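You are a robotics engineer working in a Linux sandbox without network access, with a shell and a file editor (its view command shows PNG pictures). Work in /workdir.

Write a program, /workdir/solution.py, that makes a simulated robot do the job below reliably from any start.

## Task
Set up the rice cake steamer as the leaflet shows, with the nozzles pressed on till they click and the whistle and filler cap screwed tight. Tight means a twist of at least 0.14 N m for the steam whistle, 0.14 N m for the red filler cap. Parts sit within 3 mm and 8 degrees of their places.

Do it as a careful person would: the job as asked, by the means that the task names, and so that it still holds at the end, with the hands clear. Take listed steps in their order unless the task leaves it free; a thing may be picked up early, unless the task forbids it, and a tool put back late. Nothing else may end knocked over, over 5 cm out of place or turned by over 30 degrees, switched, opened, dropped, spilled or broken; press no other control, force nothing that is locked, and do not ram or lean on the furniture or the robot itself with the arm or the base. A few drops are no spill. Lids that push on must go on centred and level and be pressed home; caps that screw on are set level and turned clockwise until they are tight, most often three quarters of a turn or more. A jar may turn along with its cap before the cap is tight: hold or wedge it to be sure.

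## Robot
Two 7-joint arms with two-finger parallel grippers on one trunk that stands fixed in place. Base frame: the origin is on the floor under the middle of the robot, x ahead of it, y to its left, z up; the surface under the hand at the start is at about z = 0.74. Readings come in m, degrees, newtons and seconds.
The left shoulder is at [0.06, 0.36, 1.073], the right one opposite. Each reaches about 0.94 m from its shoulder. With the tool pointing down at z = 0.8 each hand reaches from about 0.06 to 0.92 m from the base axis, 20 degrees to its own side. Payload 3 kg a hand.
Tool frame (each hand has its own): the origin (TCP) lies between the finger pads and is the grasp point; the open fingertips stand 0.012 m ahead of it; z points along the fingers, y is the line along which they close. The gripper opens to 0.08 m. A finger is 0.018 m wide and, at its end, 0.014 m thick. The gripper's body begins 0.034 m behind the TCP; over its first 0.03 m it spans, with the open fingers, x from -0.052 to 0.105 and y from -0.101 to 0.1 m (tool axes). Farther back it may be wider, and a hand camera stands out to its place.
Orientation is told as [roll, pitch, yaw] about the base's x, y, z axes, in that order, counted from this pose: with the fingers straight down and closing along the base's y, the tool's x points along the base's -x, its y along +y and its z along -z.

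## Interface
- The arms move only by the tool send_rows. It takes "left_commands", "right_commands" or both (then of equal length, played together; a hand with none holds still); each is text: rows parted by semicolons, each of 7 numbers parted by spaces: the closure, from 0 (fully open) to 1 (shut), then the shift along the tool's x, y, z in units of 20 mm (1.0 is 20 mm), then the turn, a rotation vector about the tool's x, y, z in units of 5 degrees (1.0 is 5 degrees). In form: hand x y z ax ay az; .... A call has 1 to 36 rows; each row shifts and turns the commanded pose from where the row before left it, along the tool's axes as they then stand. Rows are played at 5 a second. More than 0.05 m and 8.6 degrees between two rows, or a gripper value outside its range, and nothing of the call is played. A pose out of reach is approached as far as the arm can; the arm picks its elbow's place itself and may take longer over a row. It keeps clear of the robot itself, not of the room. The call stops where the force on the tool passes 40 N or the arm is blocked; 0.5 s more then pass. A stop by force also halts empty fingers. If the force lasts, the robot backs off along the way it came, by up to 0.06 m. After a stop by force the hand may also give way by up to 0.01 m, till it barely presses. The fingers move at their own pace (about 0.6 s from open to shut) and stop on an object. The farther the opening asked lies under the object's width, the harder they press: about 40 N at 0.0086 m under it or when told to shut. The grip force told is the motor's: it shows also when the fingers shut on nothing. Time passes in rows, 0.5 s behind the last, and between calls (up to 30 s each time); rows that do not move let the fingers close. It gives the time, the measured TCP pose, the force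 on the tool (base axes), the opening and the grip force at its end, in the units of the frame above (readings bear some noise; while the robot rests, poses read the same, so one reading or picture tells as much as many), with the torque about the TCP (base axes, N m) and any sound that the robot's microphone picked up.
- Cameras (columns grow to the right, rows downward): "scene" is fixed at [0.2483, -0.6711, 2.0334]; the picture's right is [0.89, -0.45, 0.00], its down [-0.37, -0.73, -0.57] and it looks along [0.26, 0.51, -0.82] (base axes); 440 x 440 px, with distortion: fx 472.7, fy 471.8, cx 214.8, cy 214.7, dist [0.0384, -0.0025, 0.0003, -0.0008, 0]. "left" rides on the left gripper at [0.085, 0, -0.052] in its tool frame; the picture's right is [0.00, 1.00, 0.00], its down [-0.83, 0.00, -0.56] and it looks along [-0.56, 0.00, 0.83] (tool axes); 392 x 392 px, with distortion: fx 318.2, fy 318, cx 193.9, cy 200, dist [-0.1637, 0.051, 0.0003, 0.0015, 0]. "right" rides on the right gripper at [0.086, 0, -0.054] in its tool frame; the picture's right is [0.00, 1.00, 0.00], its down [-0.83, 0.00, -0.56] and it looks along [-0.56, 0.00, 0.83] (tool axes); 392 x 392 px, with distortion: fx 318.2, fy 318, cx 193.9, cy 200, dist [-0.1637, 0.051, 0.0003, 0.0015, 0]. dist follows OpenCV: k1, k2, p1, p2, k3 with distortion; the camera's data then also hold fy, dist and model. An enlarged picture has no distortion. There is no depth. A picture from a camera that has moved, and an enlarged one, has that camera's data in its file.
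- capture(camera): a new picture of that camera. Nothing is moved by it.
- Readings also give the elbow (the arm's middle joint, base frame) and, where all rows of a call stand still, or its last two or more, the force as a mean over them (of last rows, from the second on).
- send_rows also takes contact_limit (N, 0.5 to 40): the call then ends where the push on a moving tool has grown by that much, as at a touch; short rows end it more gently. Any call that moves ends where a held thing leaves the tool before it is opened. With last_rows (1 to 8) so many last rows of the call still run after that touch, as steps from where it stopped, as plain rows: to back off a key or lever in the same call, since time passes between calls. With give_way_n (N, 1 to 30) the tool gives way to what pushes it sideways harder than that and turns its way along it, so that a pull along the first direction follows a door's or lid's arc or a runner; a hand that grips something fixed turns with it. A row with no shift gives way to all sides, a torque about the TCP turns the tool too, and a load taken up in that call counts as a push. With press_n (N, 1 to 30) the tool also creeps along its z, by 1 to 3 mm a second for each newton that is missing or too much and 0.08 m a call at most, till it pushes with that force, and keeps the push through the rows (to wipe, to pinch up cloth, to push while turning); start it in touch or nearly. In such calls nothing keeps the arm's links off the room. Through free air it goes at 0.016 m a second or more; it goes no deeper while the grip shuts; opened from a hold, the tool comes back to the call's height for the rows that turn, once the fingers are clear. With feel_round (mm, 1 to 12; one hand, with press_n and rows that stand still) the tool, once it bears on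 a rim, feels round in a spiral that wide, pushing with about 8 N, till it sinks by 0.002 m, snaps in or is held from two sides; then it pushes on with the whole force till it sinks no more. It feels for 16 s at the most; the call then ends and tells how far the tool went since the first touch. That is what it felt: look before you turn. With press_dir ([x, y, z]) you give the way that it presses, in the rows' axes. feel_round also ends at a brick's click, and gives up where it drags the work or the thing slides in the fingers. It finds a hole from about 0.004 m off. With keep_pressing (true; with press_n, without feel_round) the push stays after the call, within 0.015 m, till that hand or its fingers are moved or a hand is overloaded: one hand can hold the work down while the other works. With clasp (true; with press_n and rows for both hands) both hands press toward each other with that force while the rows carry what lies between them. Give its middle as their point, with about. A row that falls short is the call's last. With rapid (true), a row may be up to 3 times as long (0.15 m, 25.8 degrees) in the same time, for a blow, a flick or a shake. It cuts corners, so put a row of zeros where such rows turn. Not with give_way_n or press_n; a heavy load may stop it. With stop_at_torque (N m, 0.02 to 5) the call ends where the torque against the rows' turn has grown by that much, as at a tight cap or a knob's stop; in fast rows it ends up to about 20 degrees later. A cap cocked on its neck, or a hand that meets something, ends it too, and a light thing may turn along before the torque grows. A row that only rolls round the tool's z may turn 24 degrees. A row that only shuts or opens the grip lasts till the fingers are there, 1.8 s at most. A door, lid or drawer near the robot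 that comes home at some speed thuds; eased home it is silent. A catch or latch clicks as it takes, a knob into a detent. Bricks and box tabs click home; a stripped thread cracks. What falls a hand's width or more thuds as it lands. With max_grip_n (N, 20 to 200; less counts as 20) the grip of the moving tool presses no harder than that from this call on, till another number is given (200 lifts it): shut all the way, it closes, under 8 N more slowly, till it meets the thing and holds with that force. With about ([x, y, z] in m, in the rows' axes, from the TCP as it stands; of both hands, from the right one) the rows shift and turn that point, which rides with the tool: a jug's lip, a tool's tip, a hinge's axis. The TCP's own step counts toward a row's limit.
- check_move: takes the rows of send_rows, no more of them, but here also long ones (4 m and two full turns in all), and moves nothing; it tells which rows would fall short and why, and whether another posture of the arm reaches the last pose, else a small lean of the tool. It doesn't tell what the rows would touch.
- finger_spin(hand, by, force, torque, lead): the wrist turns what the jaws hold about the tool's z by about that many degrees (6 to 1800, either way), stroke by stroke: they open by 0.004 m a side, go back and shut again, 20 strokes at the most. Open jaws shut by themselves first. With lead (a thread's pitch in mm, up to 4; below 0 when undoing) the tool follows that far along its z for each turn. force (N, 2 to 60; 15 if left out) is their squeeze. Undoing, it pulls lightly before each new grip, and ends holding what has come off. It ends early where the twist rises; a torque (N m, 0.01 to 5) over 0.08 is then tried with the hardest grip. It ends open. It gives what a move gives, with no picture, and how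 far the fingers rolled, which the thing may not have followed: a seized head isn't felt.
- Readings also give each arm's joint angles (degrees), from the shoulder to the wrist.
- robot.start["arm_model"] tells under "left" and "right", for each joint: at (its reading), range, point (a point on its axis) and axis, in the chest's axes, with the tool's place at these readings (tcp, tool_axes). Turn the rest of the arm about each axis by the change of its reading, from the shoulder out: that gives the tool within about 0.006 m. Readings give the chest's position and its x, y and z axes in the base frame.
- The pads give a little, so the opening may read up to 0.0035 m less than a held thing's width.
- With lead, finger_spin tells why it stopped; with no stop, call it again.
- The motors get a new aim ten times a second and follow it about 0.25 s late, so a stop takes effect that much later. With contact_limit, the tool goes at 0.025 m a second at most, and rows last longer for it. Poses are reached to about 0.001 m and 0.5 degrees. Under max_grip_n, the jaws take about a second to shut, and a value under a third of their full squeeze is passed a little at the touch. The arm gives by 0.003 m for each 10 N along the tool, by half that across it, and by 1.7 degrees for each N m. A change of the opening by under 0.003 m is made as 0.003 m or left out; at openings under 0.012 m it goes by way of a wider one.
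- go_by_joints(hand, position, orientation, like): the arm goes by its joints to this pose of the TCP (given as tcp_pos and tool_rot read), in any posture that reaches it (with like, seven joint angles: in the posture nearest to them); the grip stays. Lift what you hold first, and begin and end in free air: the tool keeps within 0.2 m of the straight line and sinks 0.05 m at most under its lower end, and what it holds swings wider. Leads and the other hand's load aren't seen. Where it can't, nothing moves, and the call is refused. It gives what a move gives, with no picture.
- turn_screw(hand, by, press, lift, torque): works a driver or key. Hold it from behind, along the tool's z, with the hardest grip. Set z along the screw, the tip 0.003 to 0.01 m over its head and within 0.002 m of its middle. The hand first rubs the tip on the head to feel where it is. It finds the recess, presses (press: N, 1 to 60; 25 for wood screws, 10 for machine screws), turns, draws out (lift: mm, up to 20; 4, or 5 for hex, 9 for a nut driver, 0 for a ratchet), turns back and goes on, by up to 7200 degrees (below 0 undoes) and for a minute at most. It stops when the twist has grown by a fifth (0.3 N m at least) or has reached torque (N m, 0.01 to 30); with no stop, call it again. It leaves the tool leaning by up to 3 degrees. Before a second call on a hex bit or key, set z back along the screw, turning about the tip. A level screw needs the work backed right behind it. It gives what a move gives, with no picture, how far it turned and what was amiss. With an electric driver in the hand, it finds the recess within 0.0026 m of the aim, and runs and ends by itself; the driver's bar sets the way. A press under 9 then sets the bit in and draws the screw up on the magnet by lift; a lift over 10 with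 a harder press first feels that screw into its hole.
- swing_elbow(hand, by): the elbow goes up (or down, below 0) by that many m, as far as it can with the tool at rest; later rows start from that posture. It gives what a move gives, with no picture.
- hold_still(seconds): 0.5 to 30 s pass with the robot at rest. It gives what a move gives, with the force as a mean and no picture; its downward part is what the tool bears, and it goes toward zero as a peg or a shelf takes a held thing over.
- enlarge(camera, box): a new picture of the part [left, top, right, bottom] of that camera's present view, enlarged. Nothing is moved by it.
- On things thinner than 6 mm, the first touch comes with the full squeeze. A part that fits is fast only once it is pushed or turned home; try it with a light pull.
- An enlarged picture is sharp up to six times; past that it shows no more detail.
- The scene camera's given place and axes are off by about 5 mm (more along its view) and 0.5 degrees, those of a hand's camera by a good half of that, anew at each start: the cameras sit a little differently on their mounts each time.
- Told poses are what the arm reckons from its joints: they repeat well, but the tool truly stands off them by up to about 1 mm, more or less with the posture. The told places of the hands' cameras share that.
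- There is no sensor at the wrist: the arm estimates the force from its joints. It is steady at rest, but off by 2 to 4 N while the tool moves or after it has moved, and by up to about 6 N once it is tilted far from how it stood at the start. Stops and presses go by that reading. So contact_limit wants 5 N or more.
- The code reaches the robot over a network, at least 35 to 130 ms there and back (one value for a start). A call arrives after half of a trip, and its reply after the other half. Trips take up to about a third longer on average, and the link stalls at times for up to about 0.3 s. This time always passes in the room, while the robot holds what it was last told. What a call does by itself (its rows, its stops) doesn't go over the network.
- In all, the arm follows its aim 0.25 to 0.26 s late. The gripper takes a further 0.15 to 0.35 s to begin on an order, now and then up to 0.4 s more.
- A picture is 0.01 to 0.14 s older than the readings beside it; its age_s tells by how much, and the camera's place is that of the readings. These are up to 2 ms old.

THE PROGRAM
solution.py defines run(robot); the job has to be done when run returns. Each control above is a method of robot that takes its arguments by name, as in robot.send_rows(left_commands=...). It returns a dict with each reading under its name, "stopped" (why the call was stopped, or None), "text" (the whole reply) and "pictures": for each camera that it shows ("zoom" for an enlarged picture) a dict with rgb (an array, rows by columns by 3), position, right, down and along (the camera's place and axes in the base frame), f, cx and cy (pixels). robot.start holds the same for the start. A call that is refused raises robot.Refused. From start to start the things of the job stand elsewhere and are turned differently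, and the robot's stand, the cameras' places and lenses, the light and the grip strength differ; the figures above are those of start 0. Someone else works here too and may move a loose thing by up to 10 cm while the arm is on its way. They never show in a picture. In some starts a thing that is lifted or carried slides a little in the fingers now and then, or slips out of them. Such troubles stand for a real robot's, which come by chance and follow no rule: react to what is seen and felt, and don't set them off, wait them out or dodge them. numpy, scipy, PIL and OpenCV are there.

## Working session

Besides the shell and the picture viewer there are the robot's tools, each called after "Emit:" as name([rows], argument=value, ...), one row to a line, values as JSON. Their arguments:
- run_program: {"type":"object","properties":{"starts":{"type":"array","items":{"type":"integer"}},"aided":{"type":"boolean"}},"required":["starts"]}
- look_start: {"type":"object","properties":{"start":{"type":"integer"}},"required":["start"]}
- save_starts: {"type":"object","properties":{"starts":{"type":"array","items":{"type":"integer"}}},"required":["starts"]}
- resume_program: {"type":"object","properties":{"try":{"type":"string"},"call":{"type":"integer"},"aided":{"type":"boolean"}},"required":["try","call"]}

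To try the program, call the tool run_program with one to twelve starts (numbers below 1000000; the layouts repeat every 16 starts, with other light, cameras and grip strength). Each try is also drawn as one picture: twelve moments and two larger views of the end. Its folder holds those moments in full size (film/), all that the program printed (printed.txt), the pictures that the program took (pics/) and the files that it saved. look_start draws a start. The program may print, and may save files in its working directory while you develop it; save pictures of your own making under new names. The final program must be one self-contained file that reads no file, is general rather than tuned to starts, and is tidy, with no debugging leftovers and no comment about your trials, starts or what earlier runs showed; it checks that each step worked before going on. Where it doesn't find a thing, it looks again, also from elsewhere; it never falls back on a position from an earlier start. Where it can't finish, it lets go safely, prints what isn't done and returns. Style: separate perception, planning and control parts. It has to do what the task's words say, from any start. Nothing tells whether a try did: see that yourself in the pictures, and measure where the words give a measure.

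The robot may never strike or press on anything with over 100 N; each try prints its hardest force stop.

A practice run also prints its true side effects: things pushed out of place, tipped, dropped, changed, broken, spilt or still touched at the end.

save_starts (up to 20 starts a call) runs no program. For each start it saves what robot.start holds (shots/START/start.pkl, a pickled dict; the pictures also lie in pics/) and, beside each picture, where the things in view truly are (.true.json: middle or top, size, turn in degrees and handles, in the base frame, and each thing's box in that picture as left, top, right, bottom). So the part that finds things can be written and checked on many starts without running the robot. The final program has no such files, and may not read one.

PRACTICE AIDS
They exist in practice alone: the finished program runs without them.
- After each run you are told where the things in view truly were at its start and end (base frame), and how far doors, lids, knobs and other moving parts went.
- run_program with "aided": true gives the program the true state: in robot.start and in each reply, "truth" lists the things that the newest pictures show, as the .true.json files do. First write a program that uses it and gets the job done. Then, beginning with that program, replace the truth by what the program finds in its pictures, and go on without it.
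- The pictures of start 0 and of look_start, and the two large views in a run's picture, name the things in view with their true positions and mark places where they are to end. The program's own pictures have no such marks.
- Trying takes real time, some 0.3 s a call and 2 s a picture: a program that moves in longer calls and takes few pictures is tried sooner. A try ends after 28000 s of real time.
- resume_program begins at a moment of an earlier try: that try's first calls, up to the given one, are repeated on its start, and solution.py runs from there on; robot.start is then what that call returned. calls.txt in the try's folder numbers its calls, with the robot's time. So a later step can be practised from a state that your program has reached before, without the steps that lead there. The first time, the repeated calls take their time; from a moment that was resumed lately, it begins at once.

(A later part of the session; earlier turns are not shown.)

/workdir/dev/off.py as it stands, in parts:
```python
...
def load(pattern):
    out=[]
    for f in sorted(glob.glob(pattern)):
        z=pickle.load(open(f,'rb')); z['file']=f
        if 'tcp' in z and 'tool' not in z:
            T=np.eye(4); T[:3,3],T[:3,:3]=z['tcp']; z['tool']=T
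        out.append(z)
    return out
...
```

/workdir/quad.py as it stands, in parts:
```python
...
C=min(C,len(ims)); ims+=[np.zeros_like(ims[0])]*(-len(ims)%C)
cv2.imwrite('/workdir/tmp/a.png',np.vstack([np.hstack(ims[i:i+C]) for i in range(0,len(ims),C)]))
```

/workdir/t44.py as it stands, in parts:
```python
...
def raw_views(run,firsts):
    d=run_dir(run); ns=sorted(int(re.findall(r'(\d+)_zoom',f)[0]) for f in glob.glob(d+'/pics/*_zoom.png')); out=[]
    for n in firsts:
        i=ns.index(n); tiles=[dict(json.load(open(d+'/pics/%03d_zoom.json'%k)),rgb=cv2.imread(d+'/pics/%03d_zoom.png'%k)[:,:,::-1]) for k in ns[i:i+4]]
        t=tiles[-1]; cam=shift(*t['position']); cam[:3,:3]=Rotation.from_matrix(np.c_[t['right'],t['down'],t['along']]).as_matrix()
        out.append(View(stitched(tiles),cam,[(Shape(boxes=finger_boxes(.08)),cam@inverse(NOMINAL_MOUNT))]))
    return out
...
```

```bash
cd /workdir && cat > endq.py <<'E'
"""endq.py RUN: the final overhead look (4 tiles before the last 5 close views) of untraced runs -> tmp/a.png"""
import sys,glob,re,cv2,json,numpy as np
ims=[]; S=480
for d in sorted(glob.glob('/workdir/runs/%s_start*'%sys.argv[1])):
    ns=sorted(int(re.findall(r'(\d+)_zoom',f)[0]) for f in glob.glob(d+'/pics/*_zoom.png'))
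    f=lambda n:json.load(open(d+'/pics/%03d_zoom.json'%n))
    fs=[(lambda j:j.get('f') or j.get('fx'))(f(n)) for n in ns[-14:]]; k=ns[-14:]
    i=max(i for i in range(len(k)-3) if max(fs[i:i+4])-min(fs[i:i+4])<.12*fs[i] and fs[i]<1.15*min(fs) and k[i+3]-k[i]==3)
    t=[cv2.resize(cv2.imread(d+'/pics/%03d_zoom.png'%n),(400,400)) for n in k[i:i+4]]; im=np.hstack([np.vstack(t[:2]),np.vstack(t[2:])])
    im=cv2.resize(im,(S,S),interpolation=cv2.INTER_AREA); cv2.putText(im,d.split('/')[-1],(4,16),0,.6,(255,255,255),1); ims.append(im)
ims+=[np.zeros_like(ims[0])]*(-len(ims)%4)
cv2.imwrite('/workdir/tmp/a.png',np.vstack([np.hstack(ims[i:i+4]) for i in range(0,len(ims),4)]))
E
python3 endq.py 050; awk '{c=$1; t=$2; $1=$2=$3=""; if($0~/go_by|finger/) print c,t,$0}' runs/050_start133/calls.txt | tr '\n' ';' | tr -s ' ' | cut -c1-1800
```

```text
2 4.1 go_by_joints;5 9.2 go_by_joints;31 24.7 go_by_joints;57 40.0 go_by_joints;60 54.2 go_by_joints;67 60.5 go_by_joints;74 64.4 go_by_joints;81 68.1 go_by_joints;117 109.0 go_by_joints;120 115.7 go_by_joints;147 153.3 go_by_joints;157 219.5 finger_spin;184 253.4 go_by_joints;209 297.0 go_by_joints;243 411.9 finger_spin;268 438.3 go_by_joints;296 478.8 go_by_joints;324 518.1 go_by_joints;352 554.4 go_by_joints;380 598.3 go_by_joints;383 604.6 go_by_joints;410 643.2 go_by_joints;438 686.7 go_by_joints;441 689.8 go_by_joints;444 692.6 go_by_joints;467 706.8 go_by_joints;490 720.5 go_by_joints;493 730.7 go_by_joints;507 739.0 go_by_joints;510 747.6 go_by_joints;537 788.7 go_by_joints;540 794.7 go_by_joints;566 830.7 go_by_joints;592 865.7 go_by_joints;618 900.2 go_by_joints;644 935.2 go_by_joints;647 940.9 go_by_joints;673 979.8 go_by_joints;699 1017.6 go_by_joints;702 1024.0 go_by_joints;714 1032.1 go_by_joints;Traceback (most recent call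 last):
  File "/workdir/endq.py", line 8, in <module>
    i=max(i for i in range(len(k)-3) if max(fs[i:i+4])-min(fs[i:i+4])<.12*fs[i] and fs[i]<1.15*min(fs) and k[i+3]-k[i]==3)
ValueError: max() iterable argument is empty
```

View /workdir/tmp/a.png

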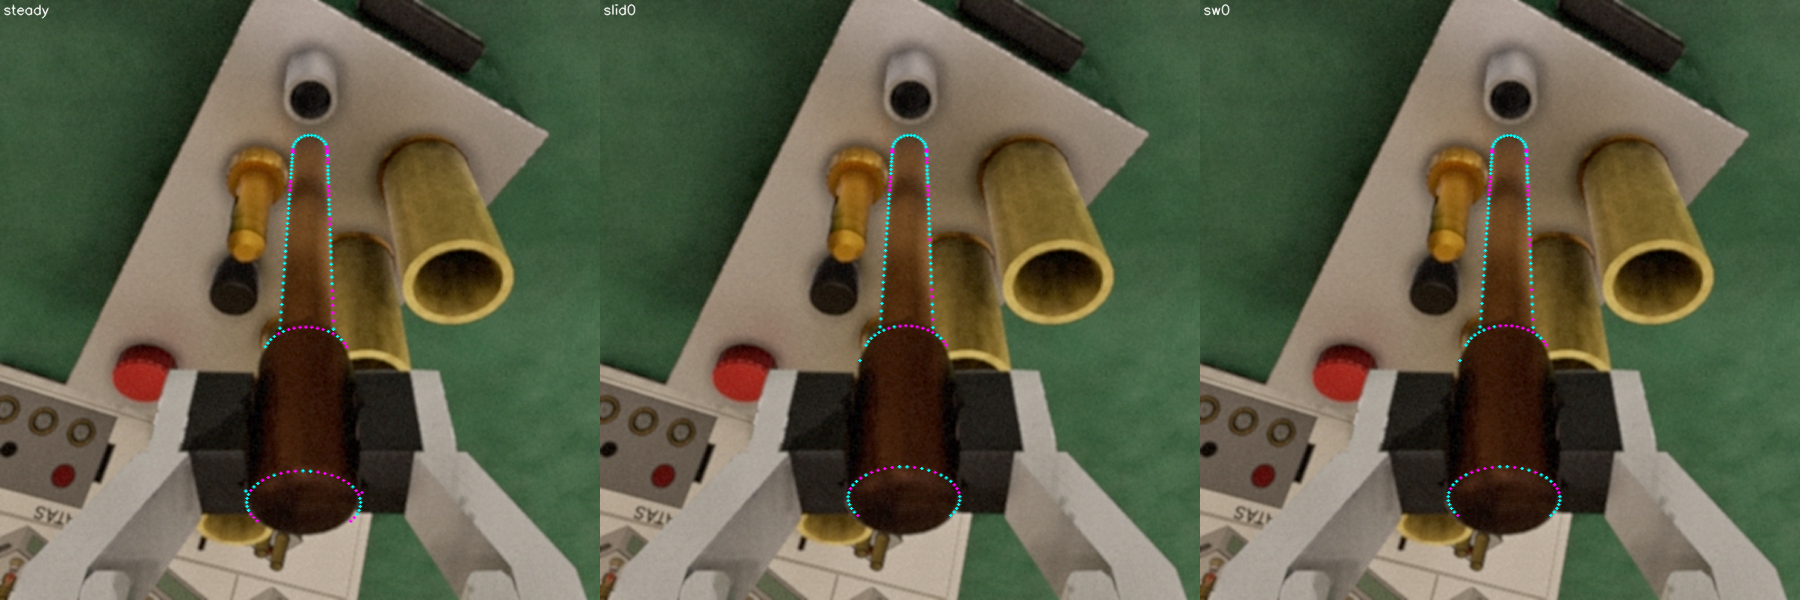

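```bash
cd /workdir && cat > endq.py <<'E'
"""endq.py RUN: the final overhead look (4 tiles before the last 5 close views) of untraced runs -> tmp/a.png"""
import sys,glob,re,cv2,json,numpy as np
ims=[]; S=480
for d in sorted(glob.glob('/workdir/runs/%s_start*'%sys.argv[1])):
    ns=sorted(int(re.findall(r'(\d+)_zoom',f)[0]) for f in glob.glob(d+'/pics/*_zoom.png'))
    i=len(ns)-1
    while ns[i-1]==ns[i]-1: i-=1
    print(d[-8:],len(ns)-i)
    t=[cv2.resize(cv2.imread(d+'/pics/%03d_zoom.png'%n),(400,400)) for n in ns[i:i+4]]; im=np.hstack([np.vstack(t[:2]),np.vstack(t[2:])])
    im=cv2.resize(im,(S,S),interpolation=cv2.INTER_AREA); cv2.putText(im,d.split('/')[-1],(4,16),0,.6,(255,255,255),1); ims.append(im)
ims+=[np.zeros_like(ims[0])]*(-len(ims)%4)
cv2.imwrite('/workdir/tmp/a.png',np.vstack([np.hstack(ims[i:i+4]) for i in range(0,len(ims),4)]))
E
rm tmp/a.png; python3 endq.py 050 | tr '\n' ';'; sed -n 428,445p runs/050_start133/calls.txt | tr '\n' ';'
```

```text
start130 1;428 665.6 s enlarge;429 667.0 s send_rows;430 668.5 s send_rows;431 669.7 s send_rows;432 671.6 s send_rows;433 672.8 s send_rows;434 674.2 s send_rows;435 674.4 s enlarge;436 682.9 s send_rows;437 684.5 s send_rows;438 686.7 s go_by_joints;439 687.5 s send_rows;440 688.8 s send_rows;441 689.8 s go_by_joints;442 690.6 s send_rows;443 691.7 s send_rows;444 692.6 s go_by_joints;445 693.4 s send_rows;Traceback (most recent call last):
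  File "/workdir/endq.py", line 9, in <module>
    t=[cv2.resize(cv2.imread(d+'/pics/%03d_zoom.png'%n),(400,400)) for n in ns[i:i+4]]; im=np.hstack([np.vstack(t[:2]),np.vstack(t[2:])])
                                                                                                                       ~~~~~~~~~^^^^^^^
    return _nx.concatenate(arrs, 0, dtype=dtype, casting=casting)
           ~~~~~~~~~~~~~~~^^^^^^^^^^^^^^^^^^^^^^^^^^^^^^^^^^^^^^^
ValueError: need at least one array to concatenate
```

View /workdir/tmp/a.png

```text
The path /workdir/tmp/a.png does not exist. Please provide a valid path.
```

```bash
cd /workdir && for s in 130 131 133; do ls runs/050_start$s/pics | grep png | tail -14 | tr '\n' ' '; echo; tail -18 runs/050_start$s/calls.txt | awk '{printf "%s ", substr($4,1,3)}'; echo; done; cat runs/050_start130/pics/$(ls runs/050_start130/pics | grep json | tail -1) | head -c 500
```

```text
644_zoom.png 647_zoom.png 651_zoom.png 653_zoom.png 660_zoom.png 664_zoom.png 665_zoom.png 666_zoom.png 667_zoom.png 668_zoom.png 669_zoom.png 670_zoom.png 671_zoom.png 673_zoom.png 
sen sen enl sen go_ sen enl enl enl enl enl enl enl enl enl sen go_ sen 
649_zoom.png 652_zoom.png 656_zoom.png 658_zoom.png 665_zoom.png 672_zoom.png 673_zoom.png 674_zoom.png 675_zoom.png 676_zoom.png 677_zoom.png 678_zoom.png 679_zoom.png 680_zoom.png 
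sen go_ sen sen go_ sen enl enl enl enl enl enl enl enl enl sen go_ sen 
728_zoom.png 731_zoom.png 735_zoom.png 737_zoom.png 744_zoom.png 752_zoom.png 753_zoom.png 754_zoom.png 755_zoom.png 756_zoom.png 757_zoom.png 758_zoom.png 759_zoom.png 760_zoom.png 
sen go_ sen sen go_ sen enl enl enl enl enl enl enl enl enl sen go_ sen 
{"position": [0.5797, 0.2091, 1.1674], "right": [0.9585, 0.285, -0.0031], "down": [0.277, -0.929, 0.2451], "along": [0.067, -0.2358, -0.9695], "f": 1560.4, "cx": 255.7, "cy": 1052.7, "age_s": 0.029}
```

```bash
cd /workdir && sed -i 's/^    i=len(ns)-1$/    i=len(ns)-9/; /while ns\[i-1\]/d; /print(d\[-8:\]/d' endq.py && python3 endq.py 050 && ls -la tmp/a.png
```

```text
-rw-r--r-- 1 agent agent 2410413 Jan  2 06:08 tmp/a.png
```

View /workdir/tmp/a.png

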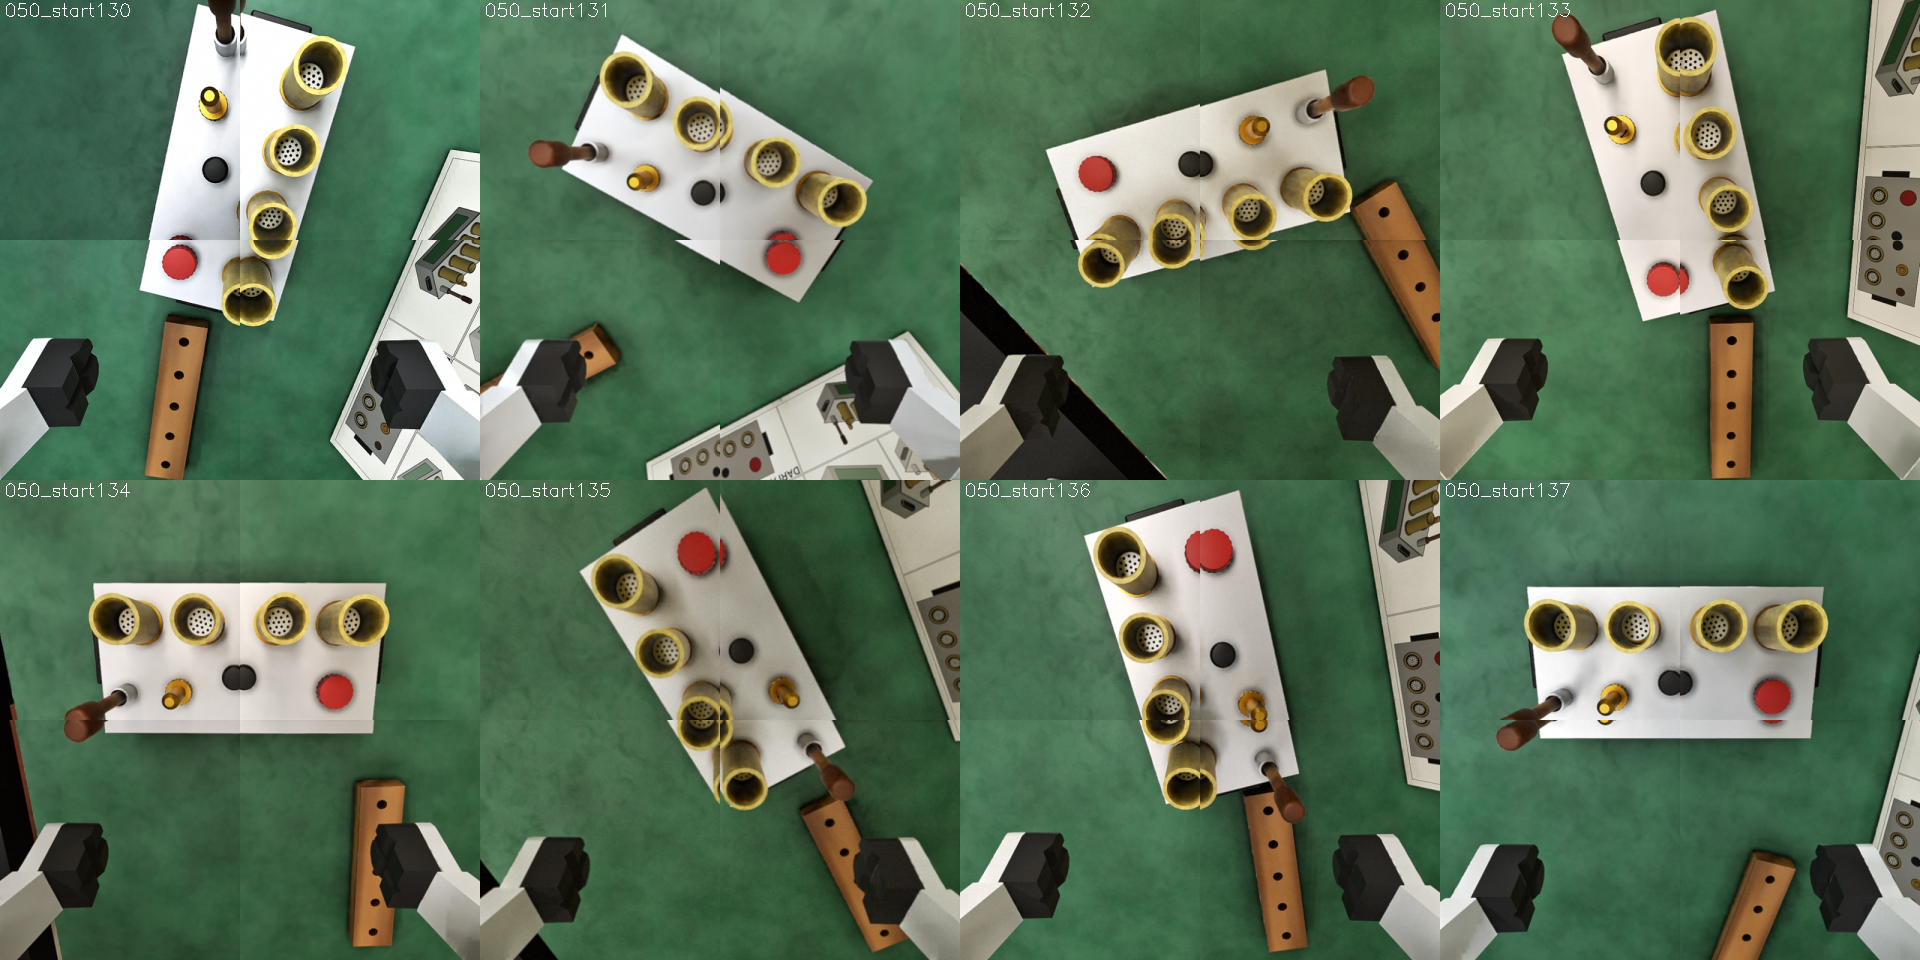

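Emit:
run_program(starts=[138,139,140,141,142,143,144,145])

```text
start 138: the program ran to its end; ended at 1037 s after 673 calls; force stops 0; side effects: none; picture: runs/051_start138/film.png
truly, at the start (base frame, m): steamer boiler middle [0.66, 0.002, 0.782], turned -90.0 degrees; steamer lid middle [0.818, 0.38, 0.76], turned 50.0 degrees; cake strainer middle [0.478, -0.015, 0.748], turned -4.0 degrees; bamboo mould middle [0.799, -0.161, 0.776], turned -36.0 degrees; cake strainer middle [0.613, -0.515, 0.748], turned 62.0 degrees; bamboo mould middle [0.48, -0.197, 0.776], turned -18.0 degrees; cake strainer middle [0.616, -0.206, 0.748], turned -143.0 degrees; bamboo mould middle [0.809, -0.341, 0.776], turned 0.0 degrees; cake strainer middle [0.801, -0.41, 0.748], turned 155.0 degrees; bamboo mould middle [0.456, -0.102, 0.776], turned -12.0 degrees; cake pusher middle [0.708, -0.403, 0.803], turned -89.0 degrees; steam nozzle middle [0.793, 0.095, 0.749], turned -108.0 degrees; steam nozzle middle [0.598, 0.277, 0.749], turned 38.0 degrees; steam nozzle middle [0.562, 0.394, 0.749], turned -27.0 degrees; steam nozzle middle [0.392, 0.168, 0.749], turned 52.0 degrees; steam whistle middle [0.878, -0.275, 0.75], turned 51.0 degrees
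truly, at the end (base frame, m): steamer boiler middle [0.66, 0.002, 0.782], turned -90.0 degrees; steamer lid middle [0.66, 0.001, 0.837], turned 90.0 degrees; cake strainer middle [0.692, -0.029, 0.848], turned 55.0 degrees; bamboo mould middle [0.691, 0.092, 0.868], turned -72.0 degrees; bamboo mould middle [0.692, 0.03, 0.868], turned 100.0 degrees; bamboo mould middle [0.693, -0.088, 0.868], turned -117.0 degrees; bamboo mould middle [0.692, -0.029, 0.868], turned 42.0 degrees; cake pusher middle [0.625, 0.109, 0.887], turned -12.0 degrees; steam nozzle middle [0.692, 0.091, 0.837], turned 65.0 degrees; steam nozzle middle [0.693, -0.029, 0.837], turned -48.0 degrees; steam nozzle middle [0.692, 0.031, 0.837], turned 93.0 degrees; red filler cap middle [0.628, -0.089, 0.835], turned -81.0 degrees
The steamer is set up.

start 139: the program ran to its end; ended at 1150 s after 687 calls; force stops 0; side effects: none; picture: runs/051_start139/film.png
truly, at the start (base frame, m): steamer boiler middle [0.669, 0.195, 0.782], turned 178.0 degrees; steamer lid middle [0.764, 0.484, 0.76], turned 54.0 degrees; cake strainer middle [0.798, -0.231, 0.763], turned 54.0 degrees; bamboo mould middle [0.563, 0.034, 0.776], turned 8.0 degrees; cake strainer middle [0.582, -0.382, 0.748], turned -16.0 degrees; bamboo mould middle [0.522, -0.234, 0.776], turned 141.0 degrees; cake strainer middle [0.554, -0.047, 0.748], turned 52.0 degrees; bamboo mould middle [0.77, -0.316, 0.776], turned 40.0 degrees; cake strainer middle [0.746, -0.175, 0.748], turned 82.0 degrees; bamboo mould middle [0.885, -0.253, 0.776], turned 39.0 degrees; cake pusher middle [0.664, -0.297, 0.803], turned -79.0 degrees; steam nozzle middle [0.458, -0.006, 0.749], turned -139.0 degrees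; steam nozzle middle [0.471, 0.072, 0.749], turned 121.0 degrees; steam nozzle middle [0.579, 0.326, 0.749], turned 170.0 degrees; steam nozzle middle [0.365, 0.169, 0.749], turned 29.0 degrees; steam whistle middle [0.65, 0.037, 0.75], turned 91.0 degrees
truly, at the end (base frame, m): steamer boiler middle [0.669, 0.194, 0.782], turned 178.0 degrees; steamer lid middle [0.67, 0.194, 0.837], turned 178.0 degrees; bamboo mould middle [0.761, 0.222, 0.868], turned -5.0 degrees; cake strainer middle [0.641, 0.227, 0.848], turned -154.0 degrees; bamboo mould middle [0.701, 0.225, 0.868], turned 19.0 degrees; cake strainer middle [0.701, 0.224, 0.848], turned 5.0 degrees; bamboo mould middle [0.641, 0.227, 0.868], turned 113.0 degrees; cake strainer middle [0.581, 0.229, 0.848], turned 65.0 degrees; bamboo mould middle [0.581, 0.229, 0.868], turned 68.0 degrees; cake pusher middle [0.56, 0.162, 0.887], turned 72.0 degrees; steam nozzle middle [0.761, 0.222, 0.837], turned -95.0 degrees; steam nozzle middle [0.701, 0.225, 0.837], turned -16.0 degrees; steam nozzle middle [0.581, 0.229, 0.837], turned 135.0 degrees; steam nozzle middle [0.641, 0.227, 0.837], turned 57.0 degrees; steam whistle middle [0.613, 0.162, 0.858], turned -61.0 degrees; red filler cap middle [0.758, 0.158, 0.835], turned 153.0 degrees
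The steamer is set up.

start 140: the program ran to its end; ended at 1392 s after 922 calls; force stops 1, the hardest at 40 N; side effects: none; picture: runs/051_start140/film.png
truly, at the start (base frame, m): steamer boiler middle [0.606, 0.113, 0.782], turned -92.0 degrees; steamer lid middle [0.85, 0.439, 0.76], turned 170.0 degrees; cake strainer middle [0.538, -0.161, 0.748], turned -35.0 degrees; bamboo mould middle [0.483, 0.005, 0.776], turned 17.0 degrees; cake strainer middle [0.896, -0.221, 0.748], turned 136.0 degrees; bamboo mould middle [0.818, -0.34, 0.776], turned 174.0 degrees; cake strainer middle [0.726, -0.247, 0.753], turned -141.0 degrees; bamboo mould middle [0.363, -0.238, 0.776], turned 178.0 degrees; cake strainer middle [0.796, -0.257, 0.748], turned 155.0 degrees; bamboo mould middle [0.746, -0.365, 0.776], turned -23.0 degrees; cake pusher middle [0.667, -0.302, 0.803], turned -93.0 degrees; steam nozzle middle [0.632, 0.356, 0.749], turned 62.0 degrees; steam nozzle middle [0.448, 0.161, 0.749], turned -68.0 degrees; steam nozzle middle [0.485, 0.533, 0.749], turned 162.0 degrees; steam nozzle middle [0.44, 0.239, 0.749], turned 51.0 degrees; steam whistle middle [0.743, -0.041, 0.75], turned 81.0 degrees
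truly, at the end (base frame, m): steamer boiler middle [0.606, 0.113, 0.782], turned -92.0 degrees; steamer lid middle [0.607, 0.112, 0.837], turned 88.0 degrees; cake strainer middle [0.636, 0.02, 0.848], turned -22.0 degrees; bamboo mould middle [0.638, 0.081, 0.868], turned 8.0 degrees; cake strainer middle [0.64, 0.141, 0.848], turned -174.0 degrees; bamboo mould middle [0.639, 0.141, 0.868], turned 51.0 degrees; bamboo mould middle [0.643, 0.201, 0.868], turned 36.0 degrees; cake strainer middle [0.637, 0.081, 0.848], turned -73.0 degrees; bamboo mould middle [0.636, 0.021, 0.868], turned -114.0 degrees; cake pusher middle [0.575, 0.221, 0.887], turned -10.0 degrees; steam nozzle middle [0.636, 0.021, 0.837], turned 60.0 degrees; steam nozzle middle [0.638, 0.081, 0.837], turned 91.0 degrees; steam nozzle middle [0.641, 0.201, 0.837], turned -47.0 degrees; steam nozzle middle [0.64, 0.141, 0.837], turned -101.0 degrees; steam whistle middle [0.574, 0.168, 0.858], turned -103.0 degrees; red filler cap middle [0.571, 0.023, 0.835], turned -106.0 degrees
Trouble with the whistle: the whistle lies askew in the fingers.
Trouble with the nozzle: the left arm did not get through (stopped in row 6 (left hand): the held thing left the tool; the commanded pose is now the measured one).
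The steamer is set up.

start 141: the program ran to its end; ended at 1096 s after 748 calls; force stops 0; side effects: none; picture: runs/051_start141/film.png
truly, at the start (base frame, m): steamer boiler middle [0.622, -0.014, 0.782], turned -5.0 degrees; steamer lid middle [0.858, 0.341, 0.76], turned -177.0 degrees; cake strainer middle [0.883, -0.369, 0.748], turned 112.0 degrees; bamboo mould middle [0.576, -0.235, 0.776], turned -126.0 degrees; cake strainer middle [0.928, -0.301, 0.748], turned 167.0 degrees; bamboo mould middle [0.776, -0.417, 0.776], turned 173.0 degrees; cake strainer middle [0.522, -0.335, 0.748], turned 119.0 degrees; bamboo mould middle [0.584, -0.428, 0.776], turned -5.0 degrees; cake strainer middle [0.78, -0.487, 0.748], turned 165.0 degrees; bamboo mould middle [0.538, -0.535, 0.776], turned 144.0 degrees; cake pusher middle [0.687, -0.422, 0.803], turned -94.0 degrees; steam nozzle middle [0.628, 0.43, 0.749], turned 87.0 degrees; steam nozzle middle [0.568, 0.185, 0.749], turned -84.0 degrees; steam nozzle middle [0.527, 0.42, 0.749], turned -63.0 degrees; steam whistle middle [0.856, -0.217, 0.75], turned -99.0 degrees; red filler cap middle [0.764, -0.14, 0.747], turned 45.0 degrees
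truly, at the end (base frame, m): steamer boiler middle [0.621, -0.014, 0.782], turned -5.0 degrees; steamer lid middle [0.621, -0.014, 0.837], turned 175.0 degrees; bamboo mould middle [0.715, 0.01, 0.868], turned 163.0 degrees; bamboo mould middle [0.654, 0.016, 0.868], turned 143.0 degrees; bamboo mould middle [0.535, 0.025, 0.868], turned 78.0 degrees; cake pusher middle [0.51, -0.041, 0.887], turned 64.0 degrees; steam nozzle middle [0.714, 0.01, 0.837], turned 129.0 degrees; steam nozzle middle [0.594, 0.02, 0.837], turned -168.0 degrees; steam whistle middle [0.564, -0.044, 0.858], turned 131.0 degrees; red filler cap middle [0.708, -0.055, 0.835], turned -65.0 degrees
Trouble with the pusher: the pusher does not sit where it should.
The steamer is set up.

start 142: the program ran to its end; ended at 1378 s after 876 calls; force stops 0; side effects: none; picture: runs/051_start142/film.png
truly, at the start (base frame, m): steamer boiler middle [0.601, 0.155, 0.782], turned 6.0 degrees; steamer lid middle [0.766, 0.429, 0.76], turned -81.0 degrees; cake strainer middle [0.514, -0.064, 0.748], turned -117.0 degrees; bamboo mould middle [0.798, 0.064, 0.776], turned 21.0 degrees; cake strainer middle [0.589, 0.0, 0.748], turned -25.0 degrees; bamboo mould middle [0.8, -0.003, 0.776], turned 5.0 degrees; cake strainer middle [0.6, -0.135, 0.748], turned -16.0 degrees; bamboo mould middle [0.495, -0.234, 0.776], turned -132.0 degrees; cake strainer middle [0.818, -0.132, 0.748], turned -106.0 degrees; bamboo mould middle [0.81, -0.39, 0.776], turned -39.0 degrees; cake pusher middle [0.676, -0.239, 0.803], turned -95.0 degrees; steam nozzle middle [0.635, 0.386, 0.749], turned 1.0 degrees; steam nozzle middle [0.62, 0.477, 0.749], turned -6.0 degrees; steam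 nozzle middle [0.583, 0.572, 0.749], turned 56.0 degrees; steam nozzle middle [0.525, 0.359, 0.749], turned 164.0 degrees; steam whistle middle [0.791, 0.173, 0.75], turned -98.0 degrees
truly, at the end (base frame, m): steamer boiler middle [0.601, 0.156, 0.782], turned 6.0 degrees; steamer lid middle [0.601, 0.155, 0.837], turned -175.0 degrees; bamboo mould middle [0.688, 0.196, 0.868], turned 47.0 degrees; cake strainer middle [0.568, 0.184, 0.848], turned 71.0 degrees; bamboo mould middle [0.509, 0.179, 0.868], turned 41.0 degrees; bamboo mould middle [0.568, 0.185, 0.868], turned -125.0 degrees; cake strainer middle [0.508, 0.179, 0.848], turned 166.0 degrees; bamboo mould middle [0.628, 0.19, 0.868], turned -171.0 degrees; cake pusher middle [0.497, 0.109, 0.887], turned -66.0 degrees; steam nozzle middle [0.688, 0.196, 0.837], turned 96.0 degrees; steam nozzle middle [0.628, 0.19, 0.837], turned 79.0 degrees; steam nozzle middle [0.568, 0.184, 0.837], turned -12.0 degrees; steam nozzle middle [0.509, 0.179, 0.837], turned 23.0 degrees; red filler cap middle [0.694, 0.131, 0.835], turned 97.0 degrees
Trouble with the whistle: the left arm did not get through (stopped in row 8 (left hand): the held thing left the tool; the commanded pose is now the measured one).
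Trouble with the nozzle: the left arm did not get through (stopped in row 22 (left hand): the held thing left the tool; the commanded pose is now the measured one).
The steamer is set up.

start 143: the program ran to its end; ended at 1841 s after 1553 calls; force stops 0; side effects: none; picture: runs/051_start143/film.png
truly, at the start (base frame, m): steamer boiler middle [0.608, 0.086, 0.782], turned -179.0 degrees; steamer lid middle [0.679, 0.566, 0.76], turned 68.0 degrees; cake strainer middle [0.588, -0.22, 0.748], turned -15.0 degrees; bamboo mould middle [0.564, -0.052, 0.776], turned 89.0 degrees; cake strainer middle [0.783, -0.203, 0.748], turned 177.0 degrees; bamboo mould middle [0.552, -0.378, 0.776], turned -147.0 degrees; cake strainer middle [0.482, -0.115, 0.748], turned -40.0 degrees; bamboo mould middle [0.413, -0.164, 0.776], turned 33.0 degrees; cake strainer middle [0.507, -0.275, 0.748], turned -2.0 degrees; bamboo mould middle [0.83, -0.27, 0.776], turned -162.0 degrees; cake pusher middle [0.666, -0.33, 0.803], turned -88.0 degrees; steam nozzle middle [0.595, 0.256, 0.749], turned 110.0 degrees; steam nozzle middle [0.7, 0.232, 0.749], turned -102.0 degrees; steam nozzle middle [0.753, 0.347, 0.749], turned -97.0 degrees; steam nozzle middle [0.588, 0.359, 0.749], turned -76.0 degrees; steam whistle middle [0.714, -0.044, 0.75], turned 44.0 degrees
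truly, at the end (base frame, m): steamer boiler middle [0.608, 0.086, 0.782], turned -179.0 degrees; steamer lid middle [0.608, 0.086, 0.837], turned -179.0 degrees; bamboo mould middle [0.698, 0.119, 0.868], turned -133.0 degrees; bamboo mould middle [0.518, 0.117, 0.868], turned -1.0 degrees; bamboo mould middle [0.638, 0.119, 0.868], turned 144.0 degrees; bamboo mould middle [0.578, 0.118, 0.868], turned 57.0 degrees; cake pusher middle [0.5, 0.05, 0.887], turned -110.0 degrees; steam nozzle middle [0.638, 0.119, 0.837], turned -128.0 degrees; steam nozzle middle [0.698, 0.119, 0.837], turned -158.0 degrees; steam nozzle middle [0.578, 0.118, 0.837], turned 172.0 degrees; steam nozzle middle [0.518, 0.118, 0.837], turned 83.0 degrees; steam whistle middle [0.553, 0.052, 0.858], turned -116.0 degrees; red filler cap middle [0.95, -0.218, 0.747], turned 106.0 degrees
Trouble with the filler cap: the filler cap is not where it was.
Trouble with the filler cap: no hand can get at the filler cap.
Trouble with the filler cap: no hand can get at the filler cap.
Trouble with the filler cap: no hand can get at the filler cap.
Trouble with the filler cap: no hand can get at the filler cap.
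Trouble with the filler cap: no hand can get at the filler cap.
Trouble with the whistle: the whistle is not where it was.
Trouble with the nozzle: the left arm did not get through (stopped in row 4 (left hand): the held thing left the tool; the commanded pose is now the measured one).
Trouble with the nozzle: the left arm did not get through (stopped in row 5 (left hand): the held thing left the tool; the commanded pose is now the measured one).
Not done: filler cap (no hand can get at the filler cap).

start 144: the program ran to its end; ended at 1222 s after 909 calls; force stops 0; side effects: none; picture: runs/051_start144/film.png
truly, at the start (base frame, m): steamer boiler middle [0.535, 0.176, 0.782], turned -2.0 degrees; steamer lid middle [0.755, 0.415, 0.76], turned -90.0 degrees; cake strainer middle [0.495, -0.131, 0.748], turned -65.0 degrees; bamboo mould middle [0.811, -0.265, 0.776], turned -147.0 degrees; cake strainer middle [0.592, -0.286, 0.748], turned 9.0 degrees; bamboo mould middle [0.456, -0.299, 0.776], turned -53.0 degrees; cake strainer middle [0.591, 0.013, 0.748], turned -149.0 degrees; bamboo mould middle [0.442, -0.379, 0.776], turned -153.0 degrees; cake strainer middle [0.59, -0.338, 0.748], turned 70.0 degrees; bamboo mould middle [0.743, -0.235, 0.776], turned -5.0 degrees; cake pusher middle [0.653, -0.283, 0.803], turned -93.0 degrees; steam nozzle middle [0.572, 0.414, 0.749], turned -160.0 degrees; steam nozzle middle [0.783, 0.63, 0.749], turned 122.0 degrees; steam nozzle middle [0.641, 0.516, 0.749], turned 113.0 degrees; steam nozzle middle [0.499, 0.581, 0.749], turned -122.0 degrees; steam whistle middle [0.75, -0.132, 0.75], turned 114.0 degrees
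truly, at the end (base frame, m): steamer boiler middle [0.534, 0.175, 0.782], turned -2.0 degrees; steamer lid middle [0.535, 0.174, 0.837], turned 178.0 degrees; bamboo mould middle [0.566, 0.205, 0.868], turned 1.0 degrees; cake strainer middle [0.446, 0.21, 0.848], turned 111.0 degrees; bamboo mould middle [0.447, 0.209, 0.868], turned 29.0 degrees; cake strainer middle [0.565, 0.205, 0.848], turned -61.0 degrees; bamboo mould middle [0.506, 0.207, 0.868], turned 41.0 degrees; cake strainer middle [0.507, 0.208, 0.848], turned 173.0 degrees; bamboo mould middle [0.626, 0.203, 0.868], turned 158.0 degrees; cake pusher middle [0.425, 0.141, 0.887], turned -122.0 degrees; steam nozzle middle [0.566, 0.205, 0.837], turned -26.0 degrees; steam nozzle middle [0.446, 0.209, 0.837], turned -180.0 degrees; steam nozzle middle [0.626, 0.204, 0.837], turned 161.0 degrees; steam whistle middle [0.479, 0.142, 0.858], turned -61.0 degrees; red filler cap middle [0.624, 0.139, 0.835], turned -57.0 degrees
Trouble with the nozzle: the left arm did not get through (stopped in row 9 (left hand): the held thing left the tool; the commanded pose is now the measured one).
Trouble with the mould: the right arm did not get through (stopped in row 13 (right hand): the held thing left the tool; the commanded pose is now the measured one).
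Trouble with the mould: the right arm did not get through (stopped in row 5 (right hand): the held thing left the tool; the commanded pose is now the measured one).
The steamer is set up.

start 145: the program ran to its end; ended at 1149 s after 720 calls; force stops 0; side effects: none; picture: runs/051_start145/film.png
truly, at the start (base frame, m): steamer boiler middle [0.731, 0.186, 0.782], turned -70.0 degrees; steamer lid middle [0.841, 0.576, 0.76], turned -177.0 degrees; cake strainer middle [0.871, -0.134, 0.748], turned 83.0 degrees; bamboo mould middle [0.432, 0.071, 0.776], turned -131.0 degrees; cake strainer middle [0.66, -0.066, 0.748], turned 6.0 degrees; bamboo mould middle [0.556, -0.219, 0.776], turned -159.0 degrees; cake strainer middle [0.525, 0.07, 0.748], turned -53.0 degrees; bamboo mould middle [0.647, -0.172, 0.776], turned -170.0 degrees; cake strainer middle [0.791, -0.209, 0.748], turned -134.0 degrees; bamboo mould middle [0.85, -0.057, 0.776], turned -145.0 degrees; cake pusher middle [0.718, -0.254, 0.803], turned -92.0 degrees; steam nozzle middle [0.863, 0.398, 0.749], turned 77.0 degrees; steam nozzle middle [0.48, 0.365, 0.749], turned 165.0 degrees; steam nozzle middle [0.514, 0.266, 0.749], turned -172.0 degrees; steam nozzle middle [0.537, 0.536, 0.749], turned 14.0 degrees; steam whistle middle [0.577, -0.103, 0.75], turned -47.0 degrees
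truly, at the end (base frame, m): steamer boiler middle [0.73, 0.186, 0.782], turned -70.0 degrees; steamer lid middle [0.732, 0.185, 0.837], turned 109.0 degrees; bamboo mould middle [0.792, 0.111, 0.868], turned -171.0 degrees; bamboo mould middle [0.772, 0.167, 0.868], turned -126.0 degrees; bamboo mould middle [0.752, 0.223, 0.868], turned 117.0 degrees; bamboo mould middle [0.732, 0.28, 0.868], turned 172.0 degrees; cake pusher middle [0.662, 0.275, 0.887], turned -117.0 degrees; steam nozzle middle [0.732, 0.281, 0.837], turned 95.0 degrees; steam nozzle middle [0.752, 0.224, 0.837], turned 64.0 degrees; steam nozzle middle [0.772, 0.168, 0.837], turned -172.0 degrees; steam nozzle middle [0.792, 0.111, 0.837], turned -102.0 degrees; steam whistle middle [0.681, 0.226, 0.858], turned 151.0 degrees; red filler cap middle [0.731, 0.09, 0.835], turned 98.0 degrees
The steamer is set up.
```

```bash
cd /workdir && python3 endq.py 051
```

```text
(no output)
```

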